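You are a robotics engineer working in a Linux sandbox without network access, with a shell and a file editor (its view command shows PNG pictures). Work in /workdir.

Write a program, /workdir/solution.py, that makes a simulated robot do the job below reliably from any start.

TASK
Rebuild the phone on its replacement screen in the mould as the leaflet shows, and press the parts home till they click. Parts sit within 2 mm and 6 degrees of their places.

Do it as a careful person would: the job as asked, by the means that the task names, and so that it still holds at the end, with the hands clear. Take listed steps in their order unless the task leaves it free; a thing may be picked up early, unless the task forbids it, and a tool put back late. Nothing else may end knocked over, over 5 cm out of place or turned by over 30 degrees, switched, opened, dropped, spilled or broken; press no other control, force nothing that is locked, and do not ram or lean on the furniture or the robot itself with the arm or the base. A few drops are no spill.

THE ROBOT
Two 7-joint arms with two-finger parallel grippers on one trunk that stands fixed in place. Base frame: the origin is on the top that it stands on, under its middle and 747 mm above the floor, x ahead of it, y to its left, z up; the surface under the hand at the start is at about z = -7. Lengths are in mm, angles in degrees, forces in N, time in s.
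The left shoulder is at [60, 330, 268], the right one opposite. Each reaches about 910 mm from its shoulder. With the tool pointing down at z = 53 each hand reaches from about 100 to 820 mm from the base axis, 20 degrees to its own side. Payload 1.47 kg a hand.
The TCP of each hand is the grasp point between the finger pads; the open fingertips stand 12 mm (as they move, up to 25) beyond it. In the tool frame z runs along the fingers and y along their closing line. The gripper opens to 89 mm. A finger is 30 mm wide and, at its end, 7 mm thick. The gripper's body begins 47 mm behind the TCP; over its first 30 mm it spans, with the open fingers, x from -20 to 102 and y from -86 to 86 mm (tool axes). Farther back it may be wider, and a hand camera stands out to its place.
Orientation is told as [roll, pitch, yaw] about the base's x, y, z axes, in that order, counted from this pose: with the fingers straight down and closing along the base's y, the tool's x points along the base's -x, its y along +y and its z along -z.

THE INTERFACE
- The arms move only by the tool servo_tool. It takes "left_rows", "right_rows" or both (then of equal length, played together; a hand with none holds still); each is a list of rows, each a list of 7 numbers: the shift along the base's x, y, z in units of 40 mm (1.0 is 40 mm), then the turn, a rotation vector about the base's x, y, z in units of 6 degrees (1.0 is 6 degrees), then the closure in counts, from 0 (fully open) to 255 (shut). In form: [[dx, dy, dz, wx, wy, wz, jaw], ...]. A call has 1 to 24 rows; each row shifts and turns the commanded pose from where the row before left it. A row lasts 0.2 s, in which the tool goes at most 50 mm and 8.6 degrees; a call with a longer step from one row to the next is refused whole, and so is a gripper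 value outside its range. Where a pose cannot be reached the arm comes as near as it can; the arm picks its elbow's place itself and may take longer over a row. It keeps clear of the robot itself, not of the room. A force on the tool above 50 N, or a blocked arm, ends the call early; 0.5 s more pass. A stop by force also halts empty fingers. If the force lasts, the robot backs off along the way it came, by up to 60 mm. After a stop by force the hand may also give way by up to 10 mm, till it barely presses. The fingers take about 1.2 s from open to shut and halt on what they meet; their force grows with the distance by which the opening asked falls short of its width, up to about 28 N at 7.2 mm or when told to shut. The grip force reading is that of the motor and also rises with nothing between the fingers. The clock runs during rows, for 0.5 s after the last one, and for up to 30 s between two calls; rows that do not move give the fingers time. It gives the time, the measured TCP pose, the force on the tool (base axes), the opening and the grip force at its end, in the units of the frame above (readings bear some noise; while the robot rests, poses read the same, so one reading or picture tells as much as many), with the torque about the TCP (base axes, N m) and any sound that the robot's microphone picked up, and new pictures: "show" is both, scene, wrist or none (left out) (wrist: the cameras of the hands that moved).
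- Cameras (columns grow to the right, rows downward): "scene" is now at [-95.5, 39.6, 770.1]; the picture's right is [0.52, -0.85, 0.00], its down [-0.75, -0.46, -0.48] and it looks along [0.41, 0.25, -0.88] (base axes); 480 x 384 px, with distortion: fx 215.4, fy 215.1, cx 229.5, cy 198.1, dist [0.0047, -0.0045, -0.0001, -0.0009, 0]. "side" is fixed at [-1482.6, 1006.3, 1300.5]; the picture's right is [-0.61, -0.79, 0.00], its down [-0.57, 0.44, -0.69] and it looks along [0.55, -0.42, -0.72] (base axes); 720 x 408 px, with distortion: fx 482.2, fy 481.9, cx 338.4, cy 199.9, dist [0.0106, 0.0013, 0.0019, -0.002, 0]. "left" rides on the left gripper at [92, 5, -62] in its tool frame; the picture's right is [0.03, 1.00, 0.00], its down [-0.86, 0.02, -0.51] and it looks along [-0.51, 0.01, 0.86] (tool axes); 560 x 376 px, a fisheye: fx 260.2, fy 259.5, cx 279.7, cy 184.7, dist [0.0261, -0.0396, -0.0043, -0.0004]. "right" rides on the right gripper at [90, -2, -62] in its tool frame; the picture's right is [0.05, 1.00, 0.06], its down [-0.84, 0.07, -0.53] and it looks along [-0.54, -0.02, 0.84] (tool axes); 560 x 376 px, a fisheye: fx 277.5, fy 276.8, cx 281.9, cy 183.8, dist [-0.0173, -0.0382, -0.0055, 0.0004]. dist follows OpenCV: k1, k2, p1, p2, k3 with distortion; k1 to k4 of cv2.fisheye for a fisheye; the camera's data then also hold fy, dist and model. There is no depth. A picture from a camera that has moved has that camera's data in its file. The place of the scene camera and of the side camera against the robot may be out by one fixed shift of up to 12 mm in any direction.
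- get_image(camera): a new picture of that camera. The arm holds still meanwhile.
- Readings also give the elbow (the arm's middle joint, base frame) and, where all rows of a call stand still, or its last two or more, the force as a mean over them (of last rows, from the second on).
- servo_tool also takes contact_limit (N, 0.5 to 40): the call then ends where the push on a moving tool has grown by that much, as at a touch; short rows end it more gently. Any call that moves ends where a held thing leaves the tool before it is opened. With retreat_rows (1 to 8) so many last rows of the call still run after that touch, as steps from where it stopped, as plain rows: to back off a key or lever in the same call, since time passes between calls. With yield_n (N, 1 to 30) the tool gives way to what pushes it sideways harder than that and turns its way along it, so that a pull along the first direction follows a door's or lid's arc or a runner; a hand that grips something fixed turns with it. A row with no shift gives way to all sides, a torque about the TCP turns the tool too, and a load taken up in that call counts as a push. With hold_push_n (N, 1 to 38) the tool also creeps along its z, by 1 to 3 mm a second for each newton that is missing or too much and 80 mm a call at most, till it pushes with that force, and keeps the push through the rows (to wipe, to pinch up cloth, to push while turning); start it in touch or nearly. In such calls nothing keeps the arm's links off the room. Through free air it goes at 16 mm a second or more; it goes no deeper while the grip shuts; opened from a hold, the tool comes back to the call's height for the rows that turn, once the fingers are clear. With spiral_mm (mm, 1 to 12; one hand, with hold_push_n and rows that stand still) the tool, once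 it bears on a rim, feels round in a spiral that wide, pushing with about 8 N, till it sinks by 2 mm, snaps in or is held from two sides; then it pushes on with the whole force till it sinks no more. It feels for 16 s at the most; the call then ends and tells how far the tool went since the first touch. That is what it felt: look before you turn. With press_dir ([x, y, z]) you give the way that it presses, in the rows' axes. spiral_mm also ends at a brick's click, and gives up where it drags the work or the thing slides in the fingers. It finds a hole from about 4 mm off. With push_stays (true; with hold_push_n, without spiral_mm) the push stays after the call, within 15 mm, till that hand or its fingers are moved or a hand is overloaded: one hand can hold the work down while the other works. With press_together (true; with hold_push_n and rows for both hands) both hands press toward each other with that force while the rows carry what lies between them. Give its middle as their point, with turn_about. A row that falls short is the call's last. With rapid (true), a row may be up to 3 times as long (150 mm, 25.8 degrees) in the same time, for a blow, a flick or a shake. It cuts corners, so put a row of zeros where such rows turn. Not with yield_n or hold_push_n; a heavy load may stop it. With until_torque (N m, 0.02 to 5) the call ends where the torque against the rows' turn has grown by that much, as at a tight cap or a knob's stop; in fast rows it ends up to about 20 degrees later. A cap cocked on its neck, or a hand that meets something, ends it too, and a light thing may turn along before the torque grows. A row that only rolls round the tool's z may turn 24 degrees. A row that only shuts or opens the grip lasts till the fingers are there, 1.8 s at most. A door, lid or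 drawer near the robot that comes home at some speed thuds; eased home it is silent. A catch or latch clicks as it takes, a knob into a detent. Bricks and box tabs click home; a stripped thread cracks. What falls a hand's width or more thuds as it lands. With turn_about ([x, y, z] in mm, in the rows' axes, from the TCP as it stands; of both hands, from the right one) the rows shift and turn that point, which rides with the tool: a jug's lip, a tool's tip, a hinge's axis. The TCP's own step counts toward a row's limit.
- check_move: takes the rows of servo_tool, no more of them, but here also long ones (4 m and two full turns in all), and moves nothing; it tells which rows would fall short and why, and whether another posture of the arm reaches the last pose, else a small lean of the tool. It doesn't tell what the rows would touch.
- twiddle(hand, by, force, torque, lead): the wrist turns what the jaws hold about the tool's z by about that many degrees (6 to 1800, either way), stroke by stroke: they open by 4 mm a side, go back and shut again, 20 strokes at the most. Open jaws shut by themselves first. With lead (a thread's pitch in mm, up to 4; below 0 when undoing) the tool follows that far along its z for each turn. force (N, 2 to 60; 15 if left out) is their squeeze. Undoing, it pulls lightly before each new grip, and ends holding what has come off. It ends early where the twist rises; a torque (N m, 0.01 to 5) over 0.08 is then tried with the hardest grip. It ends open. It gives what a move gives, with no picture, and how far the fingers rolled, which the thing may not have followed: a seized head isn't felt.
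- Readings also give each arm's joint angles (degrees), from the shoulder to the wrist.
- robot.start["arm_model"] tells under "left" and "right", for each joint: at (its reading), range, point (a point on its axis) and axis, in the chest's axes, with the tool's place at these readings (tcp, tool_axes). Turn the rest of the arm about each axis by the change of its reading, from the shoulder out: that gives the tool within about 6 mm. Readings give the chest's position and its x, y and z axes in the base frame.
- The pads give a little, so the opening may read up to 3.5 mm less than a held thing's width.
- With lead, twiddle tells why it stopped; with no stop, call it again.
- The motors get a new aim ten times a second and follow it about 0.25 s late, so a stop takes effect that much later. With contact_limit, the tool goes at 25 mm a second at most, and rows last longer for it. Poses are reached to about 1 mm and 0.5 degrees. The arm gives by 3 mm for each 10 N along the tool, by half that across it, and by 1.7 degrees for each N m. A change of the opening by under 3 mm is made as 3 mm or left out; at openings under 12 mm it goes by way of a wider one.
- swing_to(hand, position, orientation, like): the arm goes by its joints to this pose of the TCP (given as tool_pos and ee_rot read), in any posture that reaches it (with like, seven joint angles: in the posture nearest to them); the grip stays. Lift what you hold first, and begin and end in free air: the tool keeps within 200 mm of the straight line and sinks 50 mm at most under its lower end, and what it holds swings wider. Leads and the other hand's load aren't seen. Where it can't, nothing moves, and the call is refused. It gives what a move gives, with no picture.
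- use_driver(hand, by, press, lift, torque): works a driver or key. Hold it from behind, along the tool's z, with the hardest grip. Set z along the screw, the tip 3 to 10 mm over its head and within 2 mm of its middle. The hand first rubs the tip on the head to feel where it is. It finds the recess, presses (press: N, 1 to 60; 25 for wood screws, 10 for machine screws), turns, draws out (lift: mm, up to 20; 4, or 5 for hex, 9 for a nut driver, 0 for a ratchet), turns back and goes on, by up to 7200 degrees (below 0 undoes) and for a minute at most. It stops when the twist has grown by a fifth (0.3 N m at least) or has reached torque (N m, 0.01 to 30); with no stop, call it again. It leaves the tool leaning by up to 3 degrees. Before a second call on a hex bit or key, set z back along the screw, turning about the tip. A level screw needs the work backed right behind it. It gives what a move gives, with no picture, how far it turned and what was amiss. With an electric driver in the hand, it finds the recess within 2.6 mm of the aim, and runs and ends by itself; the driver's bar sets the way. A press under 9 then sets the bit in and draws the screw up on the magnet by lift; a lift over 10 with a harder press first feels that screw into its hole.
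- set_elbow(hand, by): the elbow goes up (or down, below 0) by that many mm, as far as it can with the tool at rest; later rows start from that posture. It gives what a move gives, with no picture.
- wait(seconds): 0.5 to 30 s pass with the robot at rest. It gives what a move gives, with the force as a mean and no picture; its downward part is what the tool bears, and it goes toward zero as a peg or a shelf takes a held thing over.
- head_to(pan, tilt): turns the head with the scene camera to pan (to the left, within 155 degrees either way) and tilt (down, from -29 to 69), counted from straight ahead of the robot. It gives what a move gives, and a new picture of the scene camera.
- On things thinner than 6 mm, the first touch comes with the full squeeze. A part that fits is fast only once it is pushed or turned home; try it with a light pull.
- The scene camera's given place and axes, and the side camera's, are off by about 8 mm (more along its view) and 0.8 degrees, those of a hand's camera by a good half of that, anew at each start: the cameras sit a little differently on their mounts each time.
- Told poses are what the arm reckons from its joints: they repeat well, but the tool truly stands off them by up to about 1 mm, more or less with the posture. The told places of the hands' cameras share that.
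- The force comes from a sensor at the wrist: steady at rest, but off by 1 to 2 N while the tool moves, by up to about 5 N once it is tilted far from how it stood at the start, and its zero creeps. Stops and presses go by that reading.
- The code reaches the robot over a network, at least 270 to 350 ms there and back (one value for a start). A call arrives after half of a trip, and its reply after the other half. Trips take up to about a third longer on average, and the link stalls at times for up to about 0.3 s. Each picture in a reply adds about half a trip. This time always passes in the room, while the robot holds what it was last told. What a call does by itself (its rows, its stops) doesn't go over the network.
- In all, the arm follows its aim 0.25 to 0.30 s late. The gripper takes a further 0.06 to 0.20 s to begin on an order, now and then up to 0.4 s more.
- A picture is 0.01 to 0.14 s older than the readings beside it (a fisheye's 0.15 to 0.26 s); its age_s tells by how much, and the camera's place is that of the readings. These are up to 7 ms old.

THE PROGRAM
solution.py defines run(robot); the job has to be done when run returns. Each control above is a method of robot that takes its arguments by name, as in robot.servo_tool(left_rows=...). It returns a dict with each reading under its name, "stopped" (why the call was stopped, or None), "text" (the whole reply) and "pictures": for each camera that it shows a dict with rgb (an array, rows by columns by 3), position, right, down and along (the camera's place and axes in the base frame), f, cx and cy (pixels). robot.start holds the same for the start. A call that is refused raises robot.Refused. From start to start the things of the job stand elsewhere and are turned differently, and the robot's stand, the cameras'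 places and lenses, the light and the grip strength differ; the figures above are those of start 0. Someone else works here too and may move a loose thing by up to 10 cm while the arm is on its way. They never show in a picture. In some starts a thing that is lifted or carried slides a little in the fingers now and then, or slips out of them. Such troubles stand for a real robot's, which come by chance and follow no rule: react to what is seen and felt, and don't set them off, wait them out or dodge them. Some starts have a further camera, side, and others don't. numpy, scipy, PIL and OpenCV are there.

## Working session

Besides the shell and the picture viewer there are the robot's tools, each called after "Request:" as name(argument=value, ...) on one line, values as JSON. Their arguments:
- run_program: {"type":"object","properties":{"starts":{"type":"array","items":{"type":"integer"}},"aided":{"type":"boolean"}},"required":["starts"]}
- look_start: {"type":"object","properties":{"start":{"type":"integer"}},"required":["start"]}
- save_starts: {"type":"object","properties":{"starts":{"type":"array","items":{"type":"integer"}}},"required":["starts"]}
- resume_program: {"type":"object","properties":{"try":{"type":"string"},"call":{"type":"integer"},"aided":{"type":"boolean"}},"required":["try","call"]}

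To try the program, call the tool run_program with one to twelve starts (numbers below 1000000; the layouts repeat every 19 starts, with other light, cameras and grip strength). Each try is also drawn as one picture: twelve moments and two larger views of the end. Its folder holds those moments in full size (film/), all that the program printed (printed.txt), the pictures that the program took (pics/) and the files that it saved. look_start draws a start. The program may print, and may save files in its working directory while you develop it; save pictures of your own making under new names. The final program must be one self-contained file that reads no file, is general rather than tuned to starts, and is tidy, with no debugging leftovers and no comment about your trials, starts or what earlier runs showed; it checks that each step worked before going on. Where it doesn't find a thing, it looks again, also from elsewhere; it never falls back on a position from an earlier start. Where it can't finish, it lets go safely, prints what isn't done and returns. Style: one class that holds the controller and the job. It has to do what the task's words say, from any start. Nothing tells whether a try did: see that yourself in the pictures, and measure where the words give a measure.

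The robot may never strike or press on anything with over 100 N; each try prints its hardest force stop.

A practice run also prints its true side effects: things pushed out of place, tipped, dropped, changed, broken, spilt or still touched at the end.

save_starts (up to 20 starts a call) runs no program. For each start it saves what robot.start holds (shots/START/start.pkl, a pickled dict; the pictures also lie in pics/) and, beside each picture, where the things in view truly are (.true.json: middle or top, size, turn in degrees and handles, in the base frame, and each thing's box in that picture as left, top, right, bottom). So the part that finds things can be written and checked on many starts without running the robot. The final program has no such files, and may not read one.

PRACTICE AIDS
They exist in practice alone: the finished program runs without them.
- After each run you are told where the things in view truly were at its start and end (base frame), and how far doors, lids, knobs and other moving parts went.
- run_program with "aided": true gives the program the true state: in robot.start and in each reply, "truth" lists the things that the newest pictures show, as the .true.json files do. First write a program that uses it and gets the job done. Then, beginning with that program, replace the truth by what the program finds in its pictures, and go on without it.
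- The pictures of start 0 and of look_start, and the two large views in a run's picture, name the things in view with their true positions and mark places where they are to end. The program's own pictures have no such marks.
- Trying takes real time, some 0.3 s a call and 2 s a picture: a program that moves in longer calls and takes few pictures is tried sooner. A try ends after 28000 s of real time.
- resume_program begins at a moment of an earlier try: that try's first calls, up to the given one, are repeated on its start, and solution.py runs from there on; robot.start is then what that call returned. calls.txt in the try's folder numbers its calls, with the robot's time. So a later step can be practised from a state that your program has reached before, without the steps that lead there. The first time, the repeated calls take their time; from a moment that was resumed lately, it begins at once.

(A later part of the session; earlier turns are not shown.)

```bash
cd /workdir && cat src/p6*.py | head -330
```

```text
    # ---- Planning a grip ----

    def fingertips(self, tool, opening, slack=0.0):
        """Points on the ends of both fingers, and within some slack round them."""
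        reach, z = FINGER_WIDTH / 2 + slack / 4, -self.tip_length(opening)
        tip = lattice((-reach, opening / 2 + 0.3, z), (reach, opening / 2 + FINGER_END + slack, z), (21, 9, 1))
        return carry(tool, np.r_[tip, tip * (1, -1, 1)])

    def pad_edges(self, tool, width):
        """Points along both fingertips, just within the width that they close on."""
        reach, z = FINGER_WIDTH / 2, -self.tip_length(width)
        edge = np.linspace((-reach, width / 2 - 1.5, z), (reach, width / 2 - 1.5, z), 21)
        return carry(tool, np.r_[edge, edge * (1, -1, 1)])

    def overlap(self, points, model, pose):
        """How far each of some points would have to rise to be clear of a thing."""
        local = carry(np.linalg.inv(pose), points)[:, None] / self.scale
        low, high = model.boxes[:, 0], model.boxes[:, 1]
        over = ((local[..., :2] > low[:, :2]) & (local[..., :2] < high[:, :2])).all(-1)
        return np.max((high[:, 2] - local[..., 2]) * over, axis=1, initial=0.0) * self.scale

    def neighbours(self, hand, name, points):
        """How far each of some points near a part would have to rise to be clear of the mould and the other parts."""
        place = self.places[name]
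        things = [(self.model(other), pose) for other, pose in self.places.items()
                  if other != name and apart(pose[:3, 3], place[:3, 3]) < 130]
        things += [self.backdrop(hand, place)] if self.backdrop(hand, place) else []
        return np.max([np.zeros(len(points))] + [self.overlap(points, *thing) for thing in things], axis=0)

    def clutter(self, hand, name, points):
        """The same with the dark rests and their pale pedestals, as the last close pictures show them."""
        rises, pad = [self.neighbours(hand, name, points)], self.mould[hand][2, 3] + self.rest_rise

        def within(thing, pose, margin):
            local = carry(np.linalg.inv(levelled(pose)), points)[:, :2]
            return (np.abs(local) < self.model(thing).corners.max(0)[:2] * self.scale + margin).all(1)

        bare = ~within("mould", self.mould[hand], 3) & ~within(name, self.places[name], 1.5)
        lit = ~within(name, self.places[name], 4.5)  # The part's own shadow is as dark as a rest.
        at_stand = np.any([within(other, stand, 35) for other, stand in self.stands.items()], axis=0)
        for level, where in ((TRAY, bare & lit), (PEDESTAL, bare & at_stand)):
            for shot, pale in self.close_shots:
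                seen = self.sample(shot, at_height(points[:, :2], pad + level)[None], 2)[0][0]
                darkest, palest = (25, pale + 12) if level == TRAY else (pale, 255)
                where = where & (np.ptp(seen, axis=1) < 15) & (darkest < seen[:, 1]) & (seen[:, 1] < palest)
            rises.append((pad + level - points[:, 2]) * where * bool(self.close_shots))
        return np.max(rises, axis=0)

    def fallen(self, hand, name):
        """Tells whether a part lies anywhere but level on a pedestal."""
        place = self.places[name]
        height = place[2, 3] - self.mould[hand][2, 3] + 2 * (name == "cover")  # The cover's rim hangs down.
        return bool(self.roll[name] or tilt_of(place) > 6 or abs(height - PEDESTAL) > 4.2)

    def overhangs(self, hand, name, tool, width):
        """Tells whether a small part is wider than its pedestal between the fingers, so that they can go deeper."""
        across = np.abs(turn([0, 0, yaw_of(tool) - self.row_heading])[:2, 1])
        pedestal = 0.8 * self.scale * np.ptp(self.model(name).corners, axis=0)[:2] @ across
        return name in POCKETED and not self.fallen(hand, name) and pedestal < 0.96 * width

    def lies_thin(self, hand, name):
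        """Tells whether a board or a sheet lies flat on the ground, too low for the pads."""
        return name in THIN and self.fallen(hand, name) and tilt_of(self.places[name]) < 4

    def floor_under(self, name):
        return carry(self.places[name], self.model(name).corners * self.scale)[:, 2].min()

    def release_pose(self, hand, name, grip, width):
        """The lowest pose that holds a part over its seat and touches nothing, and the part's fall from there.

        Where the hand has to lean, the part's low edge is set over its place and the rest falls flat.
        """
        seat, corners = self.seat(hand, name), self.model(name).corners * self.scale
        tool = self.leaned_in_reach(hand, seat @ grip)
        gaps = carry(tool @ np.linalg.inv(grip), corners) - carry(seat, corners)
        gaps = gaps[corners[:, 2] == 0]
        tool[:3, 3] -= gaps[gaps[:, 2].argmin()]
        lift, slope = self.overlap(self.fingertips(tool, width, 2.5), *self.backdrop(hand, seat)), np.ptp(gaps[:, 2])
        fall = max(lift.max() + slope / 2, 0 if self.roll[name] else LEAST_FALL.get(name, 0))
        return raised(tool, fall - slope / 2), fall

    def grip_pose(self, name, grip, flip, shift, pitch, roll, pinch):
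        """The tool's pose in a part's axes for one of its grips, leaned so that both pads still hold it.

        In a pinch the low corners of the fingertips hold it instead.
        """
        yaw, x, y, width, depth = grip
        tips = pose_at((x * self.scale, y * self.scale, -depth), yaw + flip)
        if shift:
            tips = tips @ pose_at((shift + np.linalg.inv(tips)[0, 3], 0, 0))
        if pitch:
            way = np.sign(pitch)
            span = way * carry(np.linalg.inv(tips), self.model(name).corners * self.scale)[:, 0]
            sink = min(np.ptp(span), 12) / 2 * np.tan(np.radians(abs(pitch)))
            corner = (way * min(span.max() + 1, FINGER_WIDTH / 2), 0, -sink)
            if pinch:
                corner = (way * (span.mean() + 2), 0, depth)
            tips = tips @ pose_at(corner, axes=turn([0, pitch, 0])) @ pose_at((-way * FINGER_WIDTH / 2, 0, 0))
        sink = width / 2 * np.tan(np.radians(abs(roll)))
        return moved(tips, (0, 0, -sink, roll, 0, 0)) @ pose_at((0, 0, self.tip_length(width * self.scale)))

    def ways(self, hand, name):
        """The ways in which a hand can take a part to its seat, the best first."""
        place, seat, fallen = self.places[name], self.seat(hand, name), self.fallen(hand, name)
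        parking = self.parking(OTHER[hand], [place[:3, 3], seat[:3, 3]])[0]
        leans = sorted(product(range(-24, 25, 3), range(-9, 10, 3)), key=lambda lean: abs(lean[0]) + 2 * abs(lean[1]))
        shifts = (0, -5, 5, -9, 9, -13, 13, -17, 17) if fallen else (0,)
        styles = [(shift, 0) for shift in shifts] + [(0, 12)] * self.lies_thin(hand, name) + [(0, 21)] * fallen
        grips = [grip for grip in GRIPS[name] if self.roll[name] != 90 or grip[0] == 0]
        found = []
        for (rank, grip), flip, (shift, pinch) in product(enumerate(grips), (0, 180), styles):
            width, least = grip[3] * self.scale, np.inf
            if abs(shift) > max(13, 10.5 + np.ptp(self.model(name).corners[:, grip[0] // 90]) / 2):
                continue
            for pitch, roll in leans:
                effort = abs(pitch) / 12 + abs(roll) * (0.1 + width / 200)
                if effort + np.hypot(pitch, roll) / 5 > least + 1 or (pinch and (abs(pitch) < pinch or roll)):
                    continue
                hold, put = self.grip_pose(name, grip, flip, shift, pitch, roll, pinch), None
                for spin in range(0, 360, max(self.model(name).symmetry, 30 if fallen else 15)):
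                    take = place @ pose_at((0, 0, 0), spin) @ hold
                    if self.strain(hand, take) == np.inf:
                        continue
                    if put is None:
                        put, fall = self.release_pose(hand, name, hold, width)
                    ease = effort + self.strain(hand, take) + self.strain(hand, put)
                    least = min(least, ease)
                    if ease < min(least + 3, np.inf):
                        heading, sector = (yaw_of(take) + 15) % 360 // 30, (name, rank, (yaw_of(take) + 15) % 180 // 30)
                        keys = [sector, (*sector, pinch, shift if heading < 6 else -shift),
                                (name, rank, hand, flip, shift, pinch, spin)]
                        risk = self.risk(hand, name, grip, take, pinch)
                        cost = ease + risk + fall / 2 + abs(shift) / 15 + 1.1 * sum(map(self.tried.count, keys))
                        found.append(SimpleNamespace(cost=cost + parking, risk=risk,
                                                     note=(rank, flip, shift, spin, pitch, roll, round(float(fall), 1), round(tilt_of(put))),  # DEV
                                                     keys=keys, grip=hold, take=take, put=put, width=width))
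        return sorted(found, key=lambda way: way.cost)

    def risk(self, hand, name, grip, take, pinch):
        """What speaks against a grip: that the fingers are held up, so that they would ride over the part's edge."""
        width, fallen = grip[3] * self.scale, self.fallen(hand, name)
        ground = self.floor_under(name) if fallen else -np.inf

        def rises(obstacles, points):
            heights = obstacles(hand, name, points)
            return np.sort(heights * (points[:, 2] + heights > ground + 1.3))

        tips, faces = self.fingertips(take, width, 5.0), self.pad_edges(take, width)
        blocked = max(rises(self.clutter, np.r_[tips, faces] if fallen else tips)[-4],
                      rises(self.neighbours, np.r_[tips, faces])[-1])
        held_up = max(blocked + 0.8 * (fallen and blocked > 0), ground - tips[:, 2].min(), 0)
        narrow = fallen and rises(self.neighbours, self.fingertips(take, width, 12.0))[-1] > held_up + 5
        depths = np.split(self.overlap(faces, self.model(name), self.places[name]) - held_up, 2)
        bite = min(np.percentile(depth[depth > 0], 70) if depth.max() > 0.5 else 0 for depth in depths)
        if name in THIN and self.roll[name]:
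            bite = min(bite, 1.2)  # An overturned board slopes down to the ground on one side.
        bite += (1.5 if name in THIN else 0.5) * (pinch > 0 and bite > 0)
        crosswise = (grip != GRIPS[name][0] and not fallen) * (4 if name in THIN else 1)
        crosswise += name in POCKETED and not fallen and not self.overhangs(hand, name, take, width)
        return 3 * max(2.7 - bite, 0) + width / 25 * (bite < 2.6) + 4 * (bite < 1.8) + crosswise + 2 * narrow

    def over(self, hand, tool, opening, height, load=((0, 0, 0),)):
        """A pose shifted up or down till the fingertips, and the corners of a load, are a height over the pad."""
        points = np.r_[self.fingertips(tool, opening), carry(tool, load)]
        return raised(tool, self.mould[hand][2, 3] + height - points[:, 2].min())

    def choose_way(self, hand, name):
        """The best way to take a part that the arm says it can go, if there is one."""
        for way in self.ways(hand, name)[:16]:
            start, end = (self.over(hand, pose, way.width, CARRY) for pose in (way.take, way.put))
            across = self.route(hand, end, 0, start)
            if self.can_go(hand, [start, way.take, start] + across[::len(across) // 10 + 1] + [end, way.put]):
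                print("  way", hand, way.note, round(way.cost, 1), "risk", round(way.risk, 1), "r", round(self.polar(hand, way.take[:3, 3])[0]), round(self.polar(hand, way.put[:3, 3])[0]))  # DEV
                return way
            print("  no way", way.note)  # DEV
            self.tried += way.keys[-1:] * 2
        return None

    def rear_edge(self, name, place, bearing, aside):
        """The spot on the top edge of a part that fingers meet as they push it toward a bearing."""
        model = self.model(name)
        middle = place @ pose_at(model.boxes[0].mean(0) * (1, 1, 0) * self.scale, bearing - yaw_of(place))
        lane = lattice((-70, aside - FINGER_END, 0), (0, aside + FINGER_END, 0), (141, 7, 1))
        heights = self.overlap(carry(middle, lane), model, place)
        rear = np.argmin(lane[:, 0] * (heights > 0))
        return carry(middle, (lane[rear, 0], aside, heights[rear]))

    def pushing_styles(self, hand, name, place, step):
        """The ways to move a part from behind: the fingers lean on its rear edge like a wedge, or they shove it."""
        bearing, at_seat = np.degrees(np.arctan2(step[1], step[0])), self.at_seat(self.working, name)
        ahead, floor = turn([0, 0, bearing]), self.floor_under(name)
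        on_rest = abs(floor - self.mould[hand][2, 3] - self.rest_rise - TRAY) < 2.5
        gain = 12 if on_rest else 4 if name in POCKETED or not at_seat else -1
        for aside, end in product((0, -6, 6)[:3 if gain < 0 else 1], (1, -1)):
            rear, cost = self.rear_edge(name, place, bearing, aside), abs(aside) / 6 + (end < 0) - gain
            yield "wedge", rear - ahead @ (2.2, 0, 1), bearing + 90 + 90 * end, end * WEDGE, cost + 6 * on_rest
            if np.linalg.norm(step) > 3.5 and rear[2] > floor + 1.8:
                spot = rear - ahead @ (3, 0, rear[2] - floor - 0.6)
                yield "shove", spot, bearing + 90 - 90 * end, end * SHOVE, cost - 4

    def closed_up(self, name, pose, ahead):
        """A pose of the shut fingers, moved along a direction till they stand just short of a part."""
        tips, gaps = self.fingertips(pose, 0), np.arange(-6, 12, 0.5)
        meets = [self.overlap(tips + gap * ahead, self.model(name), self.places[name]).max() > 0.3 for gap in gaps]
        return pose_at((gaps[np.argmax(meets)] - 3) * any(meets) * ahead) @ pose

    def rested(self, hand, pose, spot, on_edge):
        """A pose leaned into reach, with the lowest corner or edge of the shut fingers on a spot."""
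        for _ in range(4):
            pose = self.leaned_in_reach(hand, pose, 7.0)
            tilt = tilt_of(pose)
            if on_edge and tilt > 1.5:
                pose = pose @ pose_at((0, 0, 0), wrap(np.degrees(np.arctan2(pose[2, 1], pose[2, 0])), 180))
            tips = self.fingertips(pose, 0)
            lowest = tips[tips[:, 2] <= tips[:, 2].min() + min(0.03 * tilt, 0.3)].mean(0)
            pose[:3, 3] += (spot - lowest) * ((1, 1, 1) if tilt > 1.5 else (0, 0, 1))
        return pose

    def resting_poses(self, hand, name, place, step=(0, 0)):
        """The ways to set the shut fingers on a part alone, to press it or move it by a step; the best first.

        A corner of theirs would tip a small part, so leaning fingers lay an edge across it.
        """
        yaw, x, y = PRESSES.get(name, (0, 0, 0))
        model, moving, found = self.model(name), bool(np.linalg.norm(step) > 0.4), []
        top = carry(place, np.r_[model.boxes[0].mean(0)[:2], model.corners[:, 2].max()] * self.scale)
        lean = 0 if self.at_seat(self.working, name) else SHOVE
        styles = [("drag", top, yaw_of(place) + yaw + 90 * quarter, lean, quarter % 2) for quarter in range(4)]
        styles += self.pushing_styles(hand, name, place, step) if moving else []
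        for number, (style, spot, heading, pitch, cost) in enumerate(styles):
            middle = carry(place, (x * self.scale, y * self.scale, 0)) if number in (0, 2) else spot
            key = (name, "rest", hand, number)
            pose = self.rested(hand, moved(pose_at(middle, heading), (0, 0, 0, 0, pitch, 0)), spot,
                               name in POCKETED and not pitch)
            if style == "shove":
                pose = self.closed_up(name, pose, np.r_[unit(step), 0])
            rubbing = self.clutter(hand, name, self.fingertips(pose, 0, 0.5)).max()
            upright = style != "drag" and tilt_of(pose) < abs(pitch) - 8
            cost += self.strain(hand, pose) + 3 * min(rubbing, 6) + 15 * upright
            cost += 3 * self.tried.count(key) + 2 * self.tried.count((name, "nudge", style)) * moving
            found.append(SimpleNamespace(pose=pose, cost=cost, key=key, style=style))
        return sorted(found, key=lambda way: way.cost)

    def open_ground(self, hand, name):
        """A pose near a hemmed-in part to which it can be slid, with more room for the fingers."""
        place, corners = levelled(self.places[name]), self.model(name).corners * self.scale
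        floor = raised(place, self.floor_under(name) + 2 - place[2, 3])
        body, room = (carry(floor, lattice(corners.min(0) - margin, corners.max(0) + margin, (15, 15, 1)) * (1, 1, 0))
                      for margin in (0, 14))
        options = []
        for bearing in range(0, 360, 30):
            key, ahead = (name, "slide", bearing // 60), turn([0, 0, bearing])[:, 0]
            effort = self.resting_poses(hand, name, self.places[name], 10 * ahead[:2])[0].cost / 3
            effort += 2 * self.tried.count(key)
            for distance in (10, 17, 25):
                step = distance * ahead
                goal = place[:3, 3] + step
                blocked = [np.mean(self.clutter(hand, name, points) > 0)
                           for points in (body + step / 2, body + step, room + step)]
                cost = (effort + np.dot(blocked, (30, 30, 10)) + apart(goal, self.wrist_room(hand, goal)) / 10
                        + (distance + apart(goal, self.seat(hand, name)[:3, 3])) / 50)
                options.append((cost, key, pose_at(step) @ place))
        _, key, goal = min(options, key=lambda option: option[0])
        self.tried.append(key)
        return goal

    # ---- Handling a part ----

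    def offset(self, hand, name):
        """How a part lies against its seat: a shift and a rotation vector in the seat's axes."""
        step = np.linalg.inv(self.seat(hand, name)) @ self.places[name]
        yaw = yaw_of(step)
        return between(np.eye(4), step @ pose_at((0, 0, 0), wrap(yaw, self.model(name).symmetry) - yaw))

    def at_seat(self, hand, name):
        """Tells whether a part lies so near its seat that it can be slid home."""
        offset, limits = self.offset(hand, name), (4, 25, 90) if name in POCKETED else (7, 25, 25)
        sizes = np.array([np.hypot(*offset[:2]), np.hypot(*offset[3:5]), abs(offset[5])])
        return not self.roll[name] and all(sizes < limits)

    def lying(self, hand, name):
        """The pose of a part; at its seat, that one of its like poses which is nearest to the seat's."""
        return moved(self.seat(hand, name), self.offset(hand, name)) if self.at_seat(hand, name) else self.places[name]

    def close_on(self, hand, width):
        """Closes the fingers gently on a part; at full speed they would ride up over a thin edge."""
        for gap in (width + 1.3, width - 2.0) if width > 15 else (0,):
            self.jaws(hand, gap)

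    def set_down(self, hand, pose):
        self.play(hand, self.line(self.aim[hand], pose, 1.5) + [pose] * 2, contact_limit=7.0)

    def lifts_freely(self, hand, rest):
        """Lifts a grip in small steps, and sets it down again if more than a part's weight hangs on it."""
        start = self.aim[hand]
        for height in (1.5, 3.0, 4.5, 6.5):
            if not self.play(hand, [raised(start, height)] * 2) or self.force(hand)[2] < rest[2] - 1.4:
                print("snag", height, (self.force(hand) - rest).round(1), end=" ")  # DEV
                self.set_down(hand, start)
                return False
        return True

    def last_look(self, hand, name, way, opening):
        """Brings the open fingers over a part, and sees that it still lies there."""
        place = way.take @ np.linalg.inv(way.grip)
        self.jaws(hand, opening)
        above = self.over(hand, way.take, opening, HOVER if place[2, 3] < self.mould[hand][2, 3] else CARRY + 9)
        shot = self.look(hand, above)
        match = self.fit([shot], self.model(name), place, (0.5, 0.5, 0.01, 0.01, 0.01, 0.5), (2, 1),
                         self.backdrop(hand, place))
        print("  last look", round(match.likeness, 2), round(match.visible, 2), between(place, match.pose).round(2)[[0, 1, 5]], end=" ")  # DEV
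        self.record("pre", name, [shot], guess=place, pose=match.pose, likeness=match.likeness)  # DEV
        self.blanks += [place[:3, 3]] * bool(match.likeness < 0.25)
        if match.likeness < 0.3 or np.abs(between(place, match.pose)).max() > 2.5:
            raise RuntimeError(f"the {name} is no longer seen where it was")

    def straddle(self, hand, name, way, opening):
        """Lowers the open fingers round a part. Tells whether they have come down on something."""
        fallen = self.fallen(hand, name)
        bottom = raised(way.take, -1.5 * fallen - 0.3 * self.overhangs(hand, name, way.take, way.width))
        beneath, beside = (self.neighbours(hand, name, points).max()
                           for points in (self.pad_edges(bottom, way.width), self.fingertips(bottom, opening)))
        if fallen and beneath > beside + 1.5:
            bottom = raised(bottom, beneath - 0.5)
        touched = self.feel(hand, raised(way.take, 7), 3.0) or self.feel(hand, bottom)
        if not touched and self.tool(hand)[2, 3] > bottom[2, 3] + 0.45:
            touched = self.feel(hand, raised(bottom, -0.5))
        if touched and self.tool(hand)[2, 3] - way.take[2, 3] > max(6, self.model(name).corners[:, 2].max()):
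            raise RuntimeError(f"something is in the way of the {name}")
```

```bash
cd /workdir && cat src/p6*.py | tail -n +331
```

```text
        if touched and self.lies_thin(hand, name):
            self.play(hand, [self.pushed(hand, self.tool(hand), 1.0)] * 2)
        print("down", round(self.tool(hand)[2, 3] - way.take[2, 3], 1), end=" ")  # DEV
        return touched

    def pick(self, hand, name, way):
        """Takes a part up, and gives the tool's pose in the part's axes.

        Fingers that have caught the pedestal as well take hold again higher up.
        """
        opening = max(way.width + 8, 15.0)
        self.tried += way.keys
        self.last_look(hand, name, way, opening)
        rest = self.force(hand)
        touched = self.straddle(hand, name, way, opening)
        self.carried[name] = True
        for last_try in (False, True):
            self.close_on(hand, way.width)
            gripped, push = self.tool(hand), self.force(hand)[2] - rest[2]
            print("grip", touched, between(way.take, gripped).round(2)[:3], round(way.width, 1), self.opening(hand), self.force(hand), end=" ")  # DEV
            free = (touched or last_try or self.opening(hand) < way.width + 1.2) and self.lifts_freely(hand, rest)
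            if free or last_try:
                break
            self.jaws(hand, opening)
            self.play(hand, [raised(self.aim[hand], max(GRIPS[name][0][4], 1.3))] * 3)
        if free:
            self.jaws(hand, 0)
            print("lifted", self.opening(hand), (self.force(hand) - rest).round(1))  # DEV
            if abs(self.opening(hand) - way.width) < 2.5:
                return moved(way.grip, between(way.take, gripped) * (1, 0, 1, 0, 1, 0))
            if self.opening(hand) > 3:
                self.set_down(hand, gripped)
            elif push < 2 and gripped[2, 3] < way.take[2, 3] + 1:
                self.blanks.append(self.places[name][:3, 3])
        self.let_go(hand)
        raise RuntimeError(f"the fingers missed the {name}")

    def bring(self, hand, name, grip, width):
        """Carries a part low over the work till it hangs over its seat, and takes a picture of it there."""
        put, held = self.release_pose(hand, name, grip, width)[0], np.linalg.inv(grip)
        load = carry(held, self.model(name).corners * self.scale)
        start, end, hover = (self.over(hand, pose, width, height, load)
                             for pose, height in ((self.aim[hand], CARRY), (put, CARRY), (put, HOVER)))
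        poses = self.line(self.aim[hand], start, 6.0) + [start]
        poses += self.crossing(hand, start, end, self.wrist_now(hand), 25.0) + [end] + self.line(end, hover, 4.0)
        arrived = self.play(hand, poses + [hover] * 4, show="wrist")
        reached = np.argmin([apart(pose[:3, 3], self.tool(hand)[:3, 3]) for pose in poses])
        self.trails[name] = [(pose @ held)[:3, 3] for pose in poses[reached::-1]]
        self.tried, self.misses[name], self.last_seen[name] = [], [], len(self.album)
        self.attempts, self.patience = 0, 10
        if not arrived or self.opening(hand) < width - 4:
            del self.places[name]
            raise RuntimeError(f"the {name} did not get to the mould")
        self.places[name] = self.tool(hand) @ held
        self.trim(hand)
        return self.shot(hand)

    def lay_in(self, hand, name, shot, width):
        """Measures a held part and its seat in one picture, lowers the part and lets go of it."""
        guess = self.places[name]
        self.measure_phone(hand, [self.without(shot, name, guess)])
        shot.dimmest = 0.3
        along = np.abs(guess[:3, :3].T @ shot.tool[:3, :3])
        match = self.settle_fit([shot], name, guess, (*(along @ (2.0, 0.3, 0.3)), 0.7), self.backdrop(hand, guess),
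                                tilt=(along @ (1.0, 6.0, 0.0))[:2])
        # One picture cannot tell a small part's slight slide in the fingers from its height in them.
        slid = np.abs(between(guess, match.pose)[:3]).max() > (2.3 if name in POCKETED else 0.9)
        part = match.pose if match.likeness > (0.4 if slid else 1 if name in POCKETED else LIKE) else guess
        print("  held", round(match.likeness, 2), round(match.visible, 2), between(guess, match.pose).round(2), "phone", between(np.eye(4), self.phone).round(2)[[0, 1, 5]], end=" ")  # DEV
        self.record("held", name, [shot], guess=guess, pose=match.pose, likeness=match.likeness)  # DEV
        grip = np.linalg.inv(part) @ shot.tool
        fall = self.release_pose(hand, name, grip, width)[1]  # DEV
        goal = raised(self.release_pose(hand, name, grip, width)[0], 0.5)
        aim = goal.copy()
        for _ in range(5):
            above = raised(aim, max(3.0, self.aim[hand][2, 3] - aim[2, 3]))
            touched = self.feel(hand, above, 3.0) or self.feel(hand, aim, 1.5)
            error = self.tool(hand)[:2, 3] - goal[:2, 3]
            if touched or np.linalg.norm(error) < 0.3:
                break
            aim[:2, 3] -= error / 2
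        print("put", _, touched, (self.tool(hand) - goal)[:3, 3].round(2), "fall", round(fall, 1))  # DEV
        self.let_go(hand)
        self.places[name] = raised(self.seat(hand, name), TRAY - POST if self.roll[name] else 1.0)

    def let_go(self, hand):
        """Opens the fingers just enough to free what they hold, and lifts them clear."""
        self.jaws(hand, max(self.opening(hand) + 7, 14.0))
        self.lift_clear(hand)

    def lift_clear(self, hand):
        above = self.over(hand, self.aim[hand], self.opening(hand), CARRY + 9)
        if above[2, 3] > self.aim[hand][2, 3] and not self.play(hand, self.line(self.aim[hand], above, 6.0)):
            self.back_off(hand)

    def pushed(self, hand, pose, depth):
        """A pose aimed into the work, and a little toward the shoulder, as a loaded arm creeps outward."""
        inward = unit(self.shoulder(hand) - pose[:2, 3])
        return pose_at(np.r_[0.3 * inward, -1] * depth) @ pose

    def choose_rest(self, hand, name, ways, step=(0, 0)):
        """The best way to rest the fingers on a part that the arm says it can go, with a step aside and up again."""
        for way in ways:
            above, aside = self.over(hand, way.pose, 0, CARRY + 9), pose_at((*step, 0))
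            if way.cost < np.inf and self.can_go(hand, [above, way.pose, aside @ way.pose, aside @ above]):
                print("  rest", way.key[2:], round(way.cost, 1), end=" ")  # DEV
                self.tried.append(way.key)
                return way
            self.tried += [way.key] * 3
        raise RuntimeError(f"the {hand} hand cannot reach the {name}")

    def touch(self, hand, name, way):
        """Sets the shut fingers on a part or behind it, and gives the force that they read in free air."""
        pose, depth = way.pose, 0 if way.style == "shove" else 6
        self.jaws(hand, 0)
        self.travel(hand, self.over(hand, pose, 0, CARRY + 2))
        rest = self.force(hand)
        if not (self.feel(hand, raised(pose, 6), 3.0) or self.feel(hand, raised(pose, -depth))) and depth:
            raise RuntimeError(f"the fingers do not feel the {name}")
        self.spot = pose  # DEV
        print(" touch", round(tilt_of(pose)), round(self.tool(hand)[2, 3] - pose[2, 3], 2), way.style, end=" ")  # DEV
        if self.tool(hand)[2, 3] - pose[2, 3] > 5 + tilt_of(self.places[name]) / 4:
            raise RuntimeError(f"something is in the way of the {name}")
        self.tried.remove(way.key)
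        return rest

    def slide(self, hand, name, goal, beyond=0.0):
        """Slides a part to a pose with the shut fingers, which go on by some way beyond."""
        place = self.lying(hand, name)
        step = goal[:2, 3] - place[:2, 3]
        way = self.choose_rest(hand, name, self.resting_poses(hand, name, place, step), step)
        self.touch(hand, name, way)
        motion, repeats = pose_at((*step, 0)), self.tried.count((name, "nudge", way.style))
        self.tried.append((name, "nudge", way.style))
        if way.style == "drag":
            motion = levelled(goal) @ np.linalg.inv(levelled(place))
            depth, beyond = SLIDE_DEPTH + min(repeats, 2), beyond * (np.linalg.norm(step) > 0.4)
        elif way.style == "wedge":
            depth, beyond = 0.0, max(beyond, 1.5)
        else:
            depth, beyond = -1.2 * bool(self.reading["stopped"]), 2.3
        start = self.pushed(hand, self.tool(hand), depth)
        end = pose_at((*beyond * unit(step), -motion[2, 3])) @ motion @ start
        self.play(hand, [start] * 2)
        self.play(hand, self.line(start, end, 1.5) + [end] * 2, contact_limit=4.0 if way.style == "shove" else 8.0)
        print("slid", between(start, end).round(1)[[0, 1, 5]], between(start, self.tool(hand)).round(1)[[0, 1, 2, 5]], self.force(hand))  # DEV
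        self.lift_clear(hand)
        self.places[name] = goal.copy()

    def press(self, hand, name, limit):
        """Presses a part straight down, harder step by step, till it clicks or the force is at a limit.

        A part that has popped out of its clip before is pressed on a little beyond the click.
        """
        sounds = len(self.clip_sounds)
        way = self.choose_rest(hand, name, self.resting_poses(hand, name, self.seat(hand, name)))
        rest, touch = self.touch(hand, name, way), self.tool(hand)
        for _ in range(20):
            push = self.force(hand) - rest
            if len(self.clip_sounds) > sounds:
                limit = min(limit, push[2] + LIGHT_PRESS * bool(sounds))
            if push[2] >= limit:
                break
            step = float(np.clip((min(limit, 30.0) + 2 - push[2]) / 2.6, 1.0, 2.0))
            if not self.play(hand, [pose_at((*0.15 * push[:2], 0)) @ self.pushed(hand, self.aim[hand], step)] * 2):
                break
        print("pressed", (self.force(hand) - rest).round(), (self.tool(hand) - self.spot)[:3, 3].round(2), self.clicked)  # DEV
        if len(self.clip_sounds) == sounds and name not in UNCLIPPED:
            self.wiggle(hand, touch)
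        self.play(hand, self.line(self.aim[hand], raised(touch, 2), 3.0))
        self.lift_clear(hand)

    def wiggle(self, hand, touch):
        """Eases a press off in small circles, so that a part that has caught on an edge slips in."""
        poses = self.line(self.aim[hand], touch, 0.5)[4:]
        self.play(hand, [pose_at(turn([0, 0, 45 * k]) @ (0.5 + 0.13 * (touch - pose)[2, 3], 0, 0)) @ pose
                         for k, pose in enumerate(poses)])
        print("  wiggled", self.clicked)  # DEV

    def recover(self, hand):
        """Sets down whatever a hand still holds, and lifts the hand clear."""
        if self.jaw[hand] == 255 and self.opening(hand) > 3:
            if self.force(hand)[2] < 4:
                ground = self.over(hand, self.aim[hand], self.opening(hand), MAT)
                self.play(hand, self.line(self.aim[hand], ground, 2.0), contact_limit=2.0)
            self.let_go(hand)
        self.lift_clear(hand)

    # ---- The job ----

    def hand_for(self, name):
        """The hand that is best placed for the next thing to do with a part."""
        def cost(hand):
            if self.at_seat(self.working, name):
                effort = self.resting_poses(hand, name, self.seat(hand, name))[0].cost
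            else:
                ways = self.ways(hand, name)
                effort = ways[0].cost if ways else 100 + self.resting_poses(hand, name, self.places[name])[0].cost
            return effort + 1.5 * (hand != self.working), self.polar(hand, self.places[name][:3, 3])[0]
        return min(HANDS, key=cost)

    def fetch(self, hand, name, sure):
        """Lays a part in its seat or, where the fingers cannot get round it, slides it into the open first."""
        self.attempts += 1
        if self.attempts % self.patience == 0 and (self.roll[name] or not sure):
            self.misses[name].append(self.places.pop(name)[:3, 3])
            return "looked"
        way = self.choose_way(hand, name)
        hemmed_in = not way or way.risk > 10 or self.attempts % 4 == 0
        if hemmed_in and self.fallen(hand, name) and not self.at_seat(hand, name):
            self.slide(hand, name, self.open_ground(hand, name))
            self.tried = [key for key in self.tried if key[1] == "slide"]
            return "slid"
        if not way:
            raise RuntimeError(f"the {hand} hand cannot take the {name} to its seat")
        grip, self.clip_sounds = self.pick(hand, name, way), []
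        self.lay_in(hand, name, self.bring(hand, name, grip, way.width), way.width)
        return "laid in"

    def advance(self, name, steps):
        """Looks at a part and does the next thing that it needs after some steps. Gives the name of that step."""
        if name not in self.places:
            self.look_round(name)
        self.close_shots = []
        hand = self.hand_for(name)
        if steps == ["none"]:
            self.overview(*self.on_table(self.places[name][:3, 3])[:2] * 0.55, hand)
        credit = self.locate(hand, name, steps[-1] != "looked")
        if self.clicked and (credit < VERY_LIKE or self.at_seat(hand, name)):
            print("  offset", credit and self.offset(hand, name).round(2))  # DEV
            return "home"  # A click counts unless the part is plainly seen elsewhere.
        if not credit:
            return "looked"
        if not self.at_seat(hand, name):
            return self.fetch(hand, name, credit > SURE)
        offset = self.offset(hand, name)
        print("  offset", offset.round(2), "phone", between(np.eye(4), self.phone).round(2)[[0, 1, 5]])  # DEV
        shift = np.hypot(*offset[:2]) + abs(np.radians(offset[5])) * np.abs(self.model(name).corners).max() / 2
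        flat = offset[2] < (1.0 if name in UNCLIPPED else 2.3) and np.hypot(*offset[3:5]) < 5
        presses = steps[-2:].count("pressed") * (steps[-1] == "pressed")
        slack = 0.5 * (flat and steps.count("nudged") >= 3)  # A flat part that will not budge is held by its seat.
        if presses and name in UNCLIPPED and flat and shift < 1.3 + slack:
            return "home"
        stuck = set(steps[-7:]) <= {"nudged", "pressed", "failed"} and not flat
        if stuck and len(steps) % 3 == 0 and (name not in POCKETED or abs(offset[5]) > 25):
            return self.fetch(hand, name, True)
        if shift > (1.1 + slack, 0.6, 0.0)[presses] or abs(offset[5]) > 5 + 3 * (steps[-3:] == ["nudged"] * 3):
            beyond = 0.3 + 1.5 * (name in POCKETED and not flat) + 0.7 * steps[-3:].count("nudged")
            self.slide(hand, name, raised(self.seat(hand, name), 1.0), beyond)
            return "nudged"
        self.press(hand, name, LIGHT_PRESS if name in UNCLIPPED else FULL_PRESS)
        return "pressed"

    def install(self, name, last_step="none"):
        """Works on one part till it is heard to click, or seen to lie flat, in its place."""
        steps, self.clip_sounds, self.tried, self.blanks = [last_step], [], [], []
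        self.attempts, self.patience = 0, 5
        print("==", name, self.reading["clock"])  # DEV
        while steps[-1] != "home":
            if len(steps) > 40:
                raise RuntimeError(f"the {name} would not go home")
            try:
                steps.append(self.advance(name, steps))
            except SETBACKS as setback:
                print(f"Trying again: {setback}.")
                self.recover(self.working)
                steps.append("failed")
        self.seated.append(name)
        self.places.pop(name, None)

    def check_loose_parts(self):
        """Sees that the small parts without a clip still lie in their pockets."""
        for name in sorted(set(UNCLIPPED) & set(POCKETED)):
            self.seated.remove(name)
            self.places[name] = self.seat(self.working, name)
            self.install(name, "pressed")

    def build(self):
        try:
            for hand in HANDS:
                self.park(hand)
            self.find_mould()
            for hand in sorted(HANDS, key=lambda hand: abs(self.polar(hand, self.mould[hand][:3, 3])[0] - 450)):
                self.calibrate(hand)
                if np.allclose(self.mount[OTHER[hand]], np.eye(4)):
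                    self.mould[OTHER[hand]], self.scales[OTHER[hand]] = self.mould[hand].copy(), self.scale
            self.survey()
            for name in ORDER[:-1]:
                self.install(name)
            self.check_loose_parts()
            self.install(ORDER[-1])
        except (*SETBACKS, LookupError, self.robot.Refused) as setback:
            print(f"Stopped: {setback}. Not done: {', '.join(name for name in ORDER if name not in self.seated)}.")
            if self.mould:
                self.recover(self.working)
        self.park(self.working)
        print("END", self.reading["clock"], len(self.seated))  # DEV


def run(robot):
    np.set_printoptions(suppress=True, linewidth=200, legacy="1.25")  # DEV
    import builtins; log = open("log.txt", "w", buffering=1)  # DEV
    def tee(*a, **k): builtins.print(*a, **k, file=log); str(a[0]).startswith(("Stopped", "!!!", "END")) and builtins.print(*a)  # DEV
    globals()["print"] = tee  # DEV
    PhoneBuilder(robot).build()
```

```bash
cd /workdir && cat src/p0*.py src/p1b*.py src/p2*.py; cat e_step.py e_s.py; cat mk.sh final.sh build.sh
```

```text
"""Rebuilds a phone in its mould, part by part, as the leaflet shows.

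Things are found by matching drawn models of them against the pictures of the
hand cameras. Lengths are in mm, angles in degrees and forces in N.
"""
import re
from contextlib import suppress
from itertools import product
from types import SimpleNamespace

import cv2
import numpy as np
from scipy.spatial.transform import Rotation

SEATS = {
    "mould": (0, 0, 0), "screen": (0, 0, 0), "frame": (0, 0, 2.1), "main board": (40.2, 0, 3.3),
    "camera": (50.4, 16.4, 3.3), "earpiece": (51.7, 0, 3.3), "socket board": (-47.3, 5.8, 3.3),
    "motor": (-46.8, -20, 3.3), "loudspeaker": (-47.3, 5.8, 5.4), "battery": (-6.8, 0, 3.3),
    "shield": (33.9, 0, 6.0), "cover": (0, 0, 5.4),
}
ORDER = ("screen", "frame", "main board", "camera", "earpiece", "socket board", "motor", "loudspeaker",
         "battery", "shield", "cover")
SHELLS = ("screen", "frame", "cover")
UNCLIPPED = ("screen", "earpiece", "motor")
POCKETED = ("camera", "earpiece", "motor")
THIN = ("main board", "socket board", "shield")
# The angles about its long axis at which a part may come to lie when it falls.
ROLLS = {"camera": (0, 180, 90), "earpiece": (0, 180, 90), "motor": (0, 180, 90),
         "socket board": (0, 180), "loudspeaker": (0, 180), "shield": (0, 180)}
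SYMMETRY = {"camera": 90, "earpiece": 180, "motor": 1}
# The weight of colour against brightness for the parts that only their colours give away.
VIVID = {"camera": 10.0, "shield": 5.0, "cover": 6.0}
# The level beyond which white is glare on a plain, glossy part.
GLOSSY = {"cover": 44}

# The tool's yaw and place on a part, the width between the pads, and how far the tips go under the part's bottom.
# The corners of a pedestal stand out beside the long edges of its part, so the grips by the ends come first.
GRIPS = {
    "screen": [(0, x, 0, 57, 3) for x in (0, -18, 18)],
    "frame": [(0, x, 0, 57, 2) for x in (0, -18, 18)],
    "main board": [(0, -15, 0, 51, 1.7), (90, -6.3, 9, 18.6, 1.7)],
    "camera": [(0, 0, 0, 10.5, 0.6), (90, 0, 0, 10.5, 0.6)],
    "earpiece": [(90, 0, -4, 7, 0.6), (0, 0, 0, 13.5, 0.8)],
    "socket board": [(0, 0, 0, 34.8, 2), (90, 0, 0, 17.2, 1.7)],
    "motor": [(90, 0, 7, 9.7, 0.4), (0, 0, 0, 9.7, 0.4)],
    "loudspeaker": [(0, 0, 0, 32.8, 0.8), (90, 0, 0, 17.2, 0.7)],
    "battery": [(0, 0, 0, 46.4, -0.3), (90, 0, 0, 58, -0.3)],
    "shield": [(0, -12.5, 0, 50.4, 1.5), (90, 0, -4, 18.2, 1.5)],
    "cover": [(0, x, 0, 57, 0.8) for x in (0, -18, 18)],
}
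# A part that meets its clip at the phone's end while it is still held jolts the loose parts out of their pockets.
LEAST_FALL = {"loudspeaker": 4.2}
# The yaw and the place of the shut fingers where they press a part and miss its neighbours.
PRESSES = {
    "frame": (0, -6, 0), "main board": (90, -6, 0), "camera": (0, -8, 0), "earpiece": (0, -10, 0),
    "socket board": (90, 0, 0), "motor": (90, 0, 8), "loudspeaker": (90, 0, 0), "shield": (90, 0, 0),
}

# Heights over the mould's pad.
MAT, TRAY, PLATE, PEDESTAL, PHONE, POST, HOVER, CARRY = -21.0, -15.5, -12.0, -7.0, 5.0, 7.2, 12.0, 16.0
# A small part turns over as it falls from here, where its middle is just beyond the edge of one of the mould's posts.
BRINK = (44.8, 38.3)
# A part that stands on its side falls on its back when it is let go at this slope.
TOPPLE = 35.0

HANDS = ("left", "right")
OTHER = {"left": "right", "right": "left"}
SIDE = {"left": 1, "right": -1}
FULL_OPENING = 88.8
FINGER_WIDTH, FINGER_END = 30.0, 7.0
# The wrist's height over the TCP, and its distances from its own and from the other arm's base.
WRIST_HEIGHT, NEAREST, FARTHEST, NEAREST_OTHER = 225.0, 210.0, 715.0, 202.0
# A hand that swings farther inward than this gets caught behind the head's mast.
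MAST_BEARING = 82.0
MOUNT_SPREAD = (6.0, 6.0, 6.0, 0.5, 0.5, 0.5)
ARM_WOBBLE = (0.15, 0.15, 0.15, 0.06, 0.06, 0.06, 0.0)
LIKE, SURE, VERY_LIKE = 0.55, 0.68, 0.75
# The leans of fingers that push a part from behind, and how deep those that drag it by its top are aimed.
WEDGE, SHOVE, SLIDE_DEPTH = 25.0, 18.0, 1.5
LIGHT_PRESS, FULL_PRESS = 8.0, 37.0
# What a move that fails, or a fit that goes astray, may raise.
SETBACKS = (RuntimeError, ValueError, cv2.error)


def wrap(angle, period=360.0):
    return (angle + period / 2) % period - period / 2


def unit(vector):
    return vector / np.linalg.norm(vector)


def turn(rotation_vector):
    return Rotation.from_rotvec(rotation_vector, degrees=True).as_matrix()


def pose_at(position, yaw=0.0, axes=None):
    """A 4 x 4 pose from a position and either a yaw or a matrix of axes."""
    pose = np.eye(4)
    pose[:3, :3] = turn([0, 0, yaw]) if axes is None else axes
    pose[:3, 3] = position
    return pose


def carry(pose, points):
    return np.asarray(points, float) @ pose[:3, :3].T + pose[:3, 3]


def yaw_of(pose):
    return float(np.degrees(np.arctan2(pose[1, 0] - pose[0, 1], pose[0, 0] + pose[1, 1])))


def tilt_of(pose):
    return float(np.degrees(np.arccos(np.clip(pose[2, 2], -1, 1))))


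def between(start, end):
    """The shift and the rotation vector that take one pose to another, in the axes of the first."""
    step = np.linalg.inv(start) @ end
    return np.r_[step[:3, 3], Rotation.from_matrix(step[:3, :3]).as_rotvec(degrees=True)]


def moved(pose, twist):
    return pose @ pose_at(twist[:3], axes=turn(twist[3:6]))


def raised(pose, height):
    return pose_at((0, 0, height)) @ pose


def levelled(pose):
    return pose_at(pose[:3, 3], yaw_of(pose))


def apart(first, second):
    """The distance between two places, seen from above."""
    return float(np.hypot(first[0] - second[0], first[1] - second[1]))


def blur(image, sigma):
    return cv2.GaussianBlur(image, (0, 0), sigma)


def contrasts(image, vivid):
    """Brightness and two colour contrasts, the latter with a weight."""
    mix = np.array([[0.33, 0.34, 0.33], [0.8, -0.8, 0.0], [-0.35, -0.35, 0.7]]) * [[1], [vivid], [vivid]]
    return cv2.transform(image.astype(np.float32), mix)


def matte(image, level):
    """Colours less the white that they hold beyond a level, as glare does."""
    return image - np.maximum(np.min(image, axis=-1, keepdims=True) - level, 0)


def tones(image, vivid):
    """Contrasts on a scale that treats dark and bright things alike."""
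    return contrasts(np.sqrt(np.maximum(image, 0) + 4), vivid)


def changes(now, then):
    """Where a picture shows colours that an earlier one from the same place did not show close by."""
    now, then = (tones(blur(image, 1.0), 3.0) for image in (now, then))
    return np.maximum(cv2.erode(then, None) - now, now - cv2.dilate(then, None)).max(-1) > 0.9


def off_colour(first, second, vivid):
    """What it counts against a match that two mean tones differ."""
    return 0.1 * np.maximum(np.abs(first - second) / np.float32([2, 0.4 * vivid, 0.4 * vivid]) - 1, 0).sum(-1)


def agreement(cross, first, second):
    """The correlation of two patterns from their product and their energies; less where one is much stronger."""
    return 1.1 * cross / np.sqrt((first + 0.1 * second) * (second + 0.1 * first) + 1e-6)


def outline(x0, x1, y0, y1, radius):
    """The corners of a rectangle with rounded corners."""
    radius = min(radius, (x1 - x0) / 2, (y1 - y0) / 2)
    centres = [(x1 - radius, y1 - radius), (x0 + radius, y1 - radius),
               (x0 + radius, y0 + radius), (x1 - radius, y0 + radius)]
    arc = np.linspace(0, np.pi / 2, 1 if radius <= 0 else 3 if radius < 2 else 6)
    return np.array([(x + radius * np.cos(a + k * np.pi / 2), y + radius * np.sin(a + k * np.pi / 2))
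                     for k, (x, y) in enumerate(centres) for a in arc])


def at_height(corners, z):
    return np.c_[corners, np.full(len(corners), z)]


def lattice(low, high, counts):
    """Points that fill a box."""
    return np.stack(np.meshgrid(*map(np.linspace, low, high, counts)), -1).reshape(-1, 3)


class PhoneBuilder:
    """The controller of the robot and the job that it does."""

    def __init__(self, robot):
        self.robot = robot
        self.reading = robot.start
        self.aim = {hand: self.tool(hand) for hand in HANDS}
        self.jaw = {hand: 0 for hand in HANDS}
        self.scales = {hand: 1.0 for hand in HANDS}
        self.mount = {camera: np.eye(4) for camera in HANDS + ("scene",)}
        self.gain = {camera: np.ones(3, np.float32) for camera in self.mount}
        self.models = {}
        self.mould = {}
        self.phone = np.eye(4)
        self.places = {}
        self.stands = {}
        self.row_heading = 0.0
        self.rest_rise = 0.0
        self.album = []
        self.close_shots = []
        self.last_seen = {name: 0 for name in ORDER}
        self.trails = {name: [] for name in ORDER}
        self.misses = {name: [] for name in ORDER}
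        self.roll = {name: 0 for name in SHAPES}
        self.carried = {name: False for name in ORDER}
        self.seated = []
        self.attempts = 0
        self.patience = 5
        self.tried = []
        self.blanks = []
        self.clip_sounds = []
        self.working = HANDS[0]
        self.records = []  # DEV
        self.drift = []  # DEV

    @property
    def scale(self):
        """The size of the phone against its drawing, as the working hand measures it."""
        return self.scales[self.working]

    @property
    def clicked(self):
        """Tells whether the part at work has been heard to click, and not to pop out again since."""
        return bool(self.clip_sounds) and self.clip_sounds[-1] != "pop"
class Lab(PhoneBuilder):
    def setup(self, hand, jaw=None):
        np.set_printoptions(suppress=True, linewidth=200, legacy="1.25")
        self.h, self.known = hand, {}
        self.jaw[hand] = int(round(255 * (1 - self.opening(hand) / FULL_OPENING))) if jaw is None else jaw
    def tell(self, tag):
        h, news = self.h, []
        for t in self.reading.get("truth") or []:
            v = np.r_[t["centre"], t["yaw"] / 3, t["tilt"] / 2]
            if t["name"] in self.known and np.abs(v - self.known[t["name"]]).max() > 1.1:
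                news.append((t["name"][-9:], t["centre"], t["yaw"], t["tilt"])); self.known[t["name"]] = v
            self.known.setdefault(t["name"], v)
        print(tag, self.tool(h)[:3, 3], self.opening(h), self.force(h), *news)
    def go(self, dz=0.0, jaw=None, n=2, tag=None, dxy=(0, 0), show="wrist"):
        h = self.h
        if jaw is not None: self.jaw[h] = int(round(255 * (1 - jaw / FULL_OPENING)))
        self.play(h, [pose_at((*dxy, dz)) @ self.aim[h]] * n, show=show)
        self.tell(tag or f"dz {dz} jaw {jaw}")
def run(robot):
    script(Lab(robot))
    raise SystemExit("experiment")
def script(B):
    B.setup("right", 255 if B.opening("right") < 36 else None)
    fr = lambda: print("      ", [(t["name"][-6:], t["centre"], t["yaw"], t["tilt"]) for t in B.reading.get("truth") or [] if any(k in t["name"] for k in ("socket", "frame"))], B.reading.get("heard"), B.reading["stopped"])
    B.tell("start"); fr(); print(B.reading["text"][-300:])
    r = B.robot.get_image(camera="right"); B.reading = {**B.reading, "truth": r.get("truth")}; fr()
#!/bin/bash
cd /workdir; cat src/p*.py > solution.py
for f in "$@"; do python3 -c "
import sys; from dev import NAMES
print(open('$f').read().replace('__NAMES__', repr(NAMES)))" >> solution.py; done
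python3 -m py_compile solution.py && echo built
#!/bin/bash
# final.sh -> solution.py without DEV lines
cd /workdir; cat src/p*.py | grep -v '# DEV$' > solution.py; python3 -m py_compile solution.py && echo built $(wc -l < solution.py) lines
awk 'length > 120 {print FILENAME": "FNR": "length}' solution.py; grep -n "DEV\|pickle\|open(\|truth" solution.py; python3 lint.py
#!/bin/bash
# build.sh [experiment.py]  -> solution.py
cd /workdir; if [ -n "$1" ]; then cat src/p*.py x0.py $1 > solution.py; else cat src/p*.py > solution.py; fi; python3 -m py_compile solution.py
```

```bash
cd /workdir && ./mk.sh e_step.py e_s.py && sed -n 283,300p runs/078_start1021/calls.txt | cut -c1-260; cat u98.py
```

```text
built
283 799.2 s servo_tool
284 800.4 s servo_tool
285 801.7 s servo_tool
286 802.9 s servo_tool
287 804.2 s servo_tool
288 805.4 s servo_tool
289 811.2 s servo_tool
290 814.3 s servo_tool
291 816.0 s servo_tool
292 817.8 s servo_tool
293 819.4 s servo_tool
294 820.9 s servo_tool
295 823.9 s servo_tool
296 826.6 s servo_tool
297 832.4 s servo_tool
298 833.6 s servo_tool
299 839.0 s servo_tool
300 844.8 s servo_tool
from u97 import *
import io,contextlib
def calibrated(run,h,M):
    B=fake(9); P=pics(run); B.reading=dict(B.robot.start); B.record=lambda *a,**k:None
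    first=[p for p in P if p[1]==h and p[0]>0][:6]; B.mould={k:M.copy() for k in S.HANDS}; B.working=h
    def shot(p,opening=88.8):
        n,h,L,f=p; L=dict(L,rgb=cv2.imread(f)[...,::-1].copy()); a=np.array(L['along']); r=np.array(L['right']); yaw=np.degrees(np.arctan2(a[1],a[0]))
        tool=S.pose_at(L['position'],yaw)@S.pose_at((91,0,-62)); return B.make_shot(h,L,tool,opening)
    it=iter(first); B.view=lambda *a: shot(next(it)); B.make_room=B.jaws=lambda *a:None; B.pad_height=lambda h:M[2,3]
    B.calibrate(h); return B,{p[0]:p for p in P},shot
if __name__=='__main__':
    B,P,shot=calibrated('078_start1011','left',S.pose_at((251,-29,17.2),-84)); T=S.pose_at((325,328,8),157)
    for n in (56,78,577):
        s=shot(P[n])
        for k in B.search(s,'cover',np.array([325,328,10.]),100,2):
            m=B.settle_fit([s],'cover',k.pose,(4,4,4,12),None); print(n,round(k.score,2),S.between(T,k.pose).round(),round(m.credit,2),S.between(T,m.pose).round())
    g=B.search(shot(P[78]),'cover',np.array([325,328,10.]),100,2)[0].pose
    for pair in ((553,555),(597,599)):
        B.places={'cover':g}; B.two_views=lambda *a:[shot(P[n]) for n in pair]; B.locate('left','cover',True)
        for m in B.matches: print('    ',round(m.credit,2),S.between(T,m.pose).round())
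```

Request:
resume_program(try="078_start1021", call=293, aided=true)

```text
start 1021: the program crashed; ended at 820 s after 1 calls; force stops 0; side effects: the hand isn't clear of rb screen; picture: runs/080_start1021/film.png
truly, at the start (base frame, mm): replacement screen middle [343.0, 178.0, 10.0], turned 26.0 degrees; small earpiece middle [238.0, -388.0, 9.0], turned -103.0 degrees; coin motor middle [237.0, -453.0, 9.0], turned 105.0 degrees; middle frame middle [281.0, 247.0, 11.0], turned 36.0 degrees; green main board middle [334.0, -359.0, 9.0], turned -68.0 degrees; square camera middle [328.0, -469.0, 10.0], turned 101.0 degrees; blue socket board middle [242.0, -248.0, 9.0], turned 101.0 degrees; black loudspeaker middle [241.0, -321.0, 9.0], turned -80.0 degrees; flat battery middle [337.0, -262.0, 10.0], turned 102.0 degrees; steel shield middle [328.0, -412.0, 9.0], turned 67.0 degrees; blue rear cover middle [229.0, 319.0, 8.0], turned 35.0 degrees; leaflet middle [522.0, -125.0, 119.0], turned -84.0 degrees; shell rest middle [283.0, 250.0, 1.0], turned -49.0 degrees
truly, at the end (base frame, mm): replacement screen middle [315.0, -64.0, 16.0], turned -85.0 degrees; small earpiece middle [320.0, -115.0, 20.0], turned -85.0 degrees; coin motor middle [237.0, -453.0, 9.0], turned 105.0 degrees; middle frame middle [315.0, -64.0, 19.0], turned -85.0 degrees; green main board middle [318.0, -104.0, 20.0], turned -86.0 degrees; square camera middle [336.0, -112.0, 21.0], turned -88.0 degrees; blue socket board middle [351.0, -68.0, 4.0], turned -1.0 degrees; black loudspeaker middle [241.0, -321.0, 9.0], turned -80.0 degrees; flat battery middle [337.0, -262.0, 10.0], turned 102.0 degrees; steel shield middle [327.0, -412.0,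 9.0], turned 67.0 degrees; blue rear cover middle [229.0, 319.0, 8.0], turned 35.0 degrees; leaflet middle [522.0, -125.0, 119.0], turned -84.0 degrees; shell rest middle [283.0, 250.0, 1.0], turned -49.0 degrees; component rest middle [285.0, -352.0, 1.0], turned -91.0 degrees
start [315.1 -17.2  47.5] 40.8 [-0.4  0.2 -0.4]
       [(' frame', [315.0, -64.0, 19.0], -85.0, 0), (' board', [351.0, -68.0, 4.0], -1.0, 0)] None None
e: 0.0
right_joint angles: [33.4, 6.6, 17.4, 144.7, -8.5, 26.8, -37.1]
right_elbow: [121.0, -270.9, 552.8]
right joints allow a turn about the tool's z of: [210.0, -140.0]
chest position: [-0.0, -0.0, 267.9]
chest axes: [[1.0, 0.0, 0.0], [0.0, 1.0, 0.0], [0.0, 0.0, 1.0]]
head pan, tilt: [-5.7, 65.2]
       [(' frame', [315.0, -64.0, 19.0], -85.0, 0), (' board', [351.0, -68.0, 4.0], -1.0, 0)] None None
experiment
```

```bash
cd /workdir && head -c 300 solution.py >/dev/null && tail -5 solution.py
```

```text
    B.setup("right", 255 if B.opening("right") < 36 else None)
    fr = lambda: print("      ", [(t["name"][-6:], t["centre"], t["yaw"], t["tilt"]) for t in B.reading.get("truth") or [] if any(k in t["name"] for k in ("socket", "frame"))], B.reading.get("heard"), B.reading["stopped"])
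    B.tell("start"); fr(); print(B.reading["text"][-300:])
    r = B.robot.get_image(camera="right"); B.reading = {**B.reading, "truth": r.get("truth")}; fr()
```

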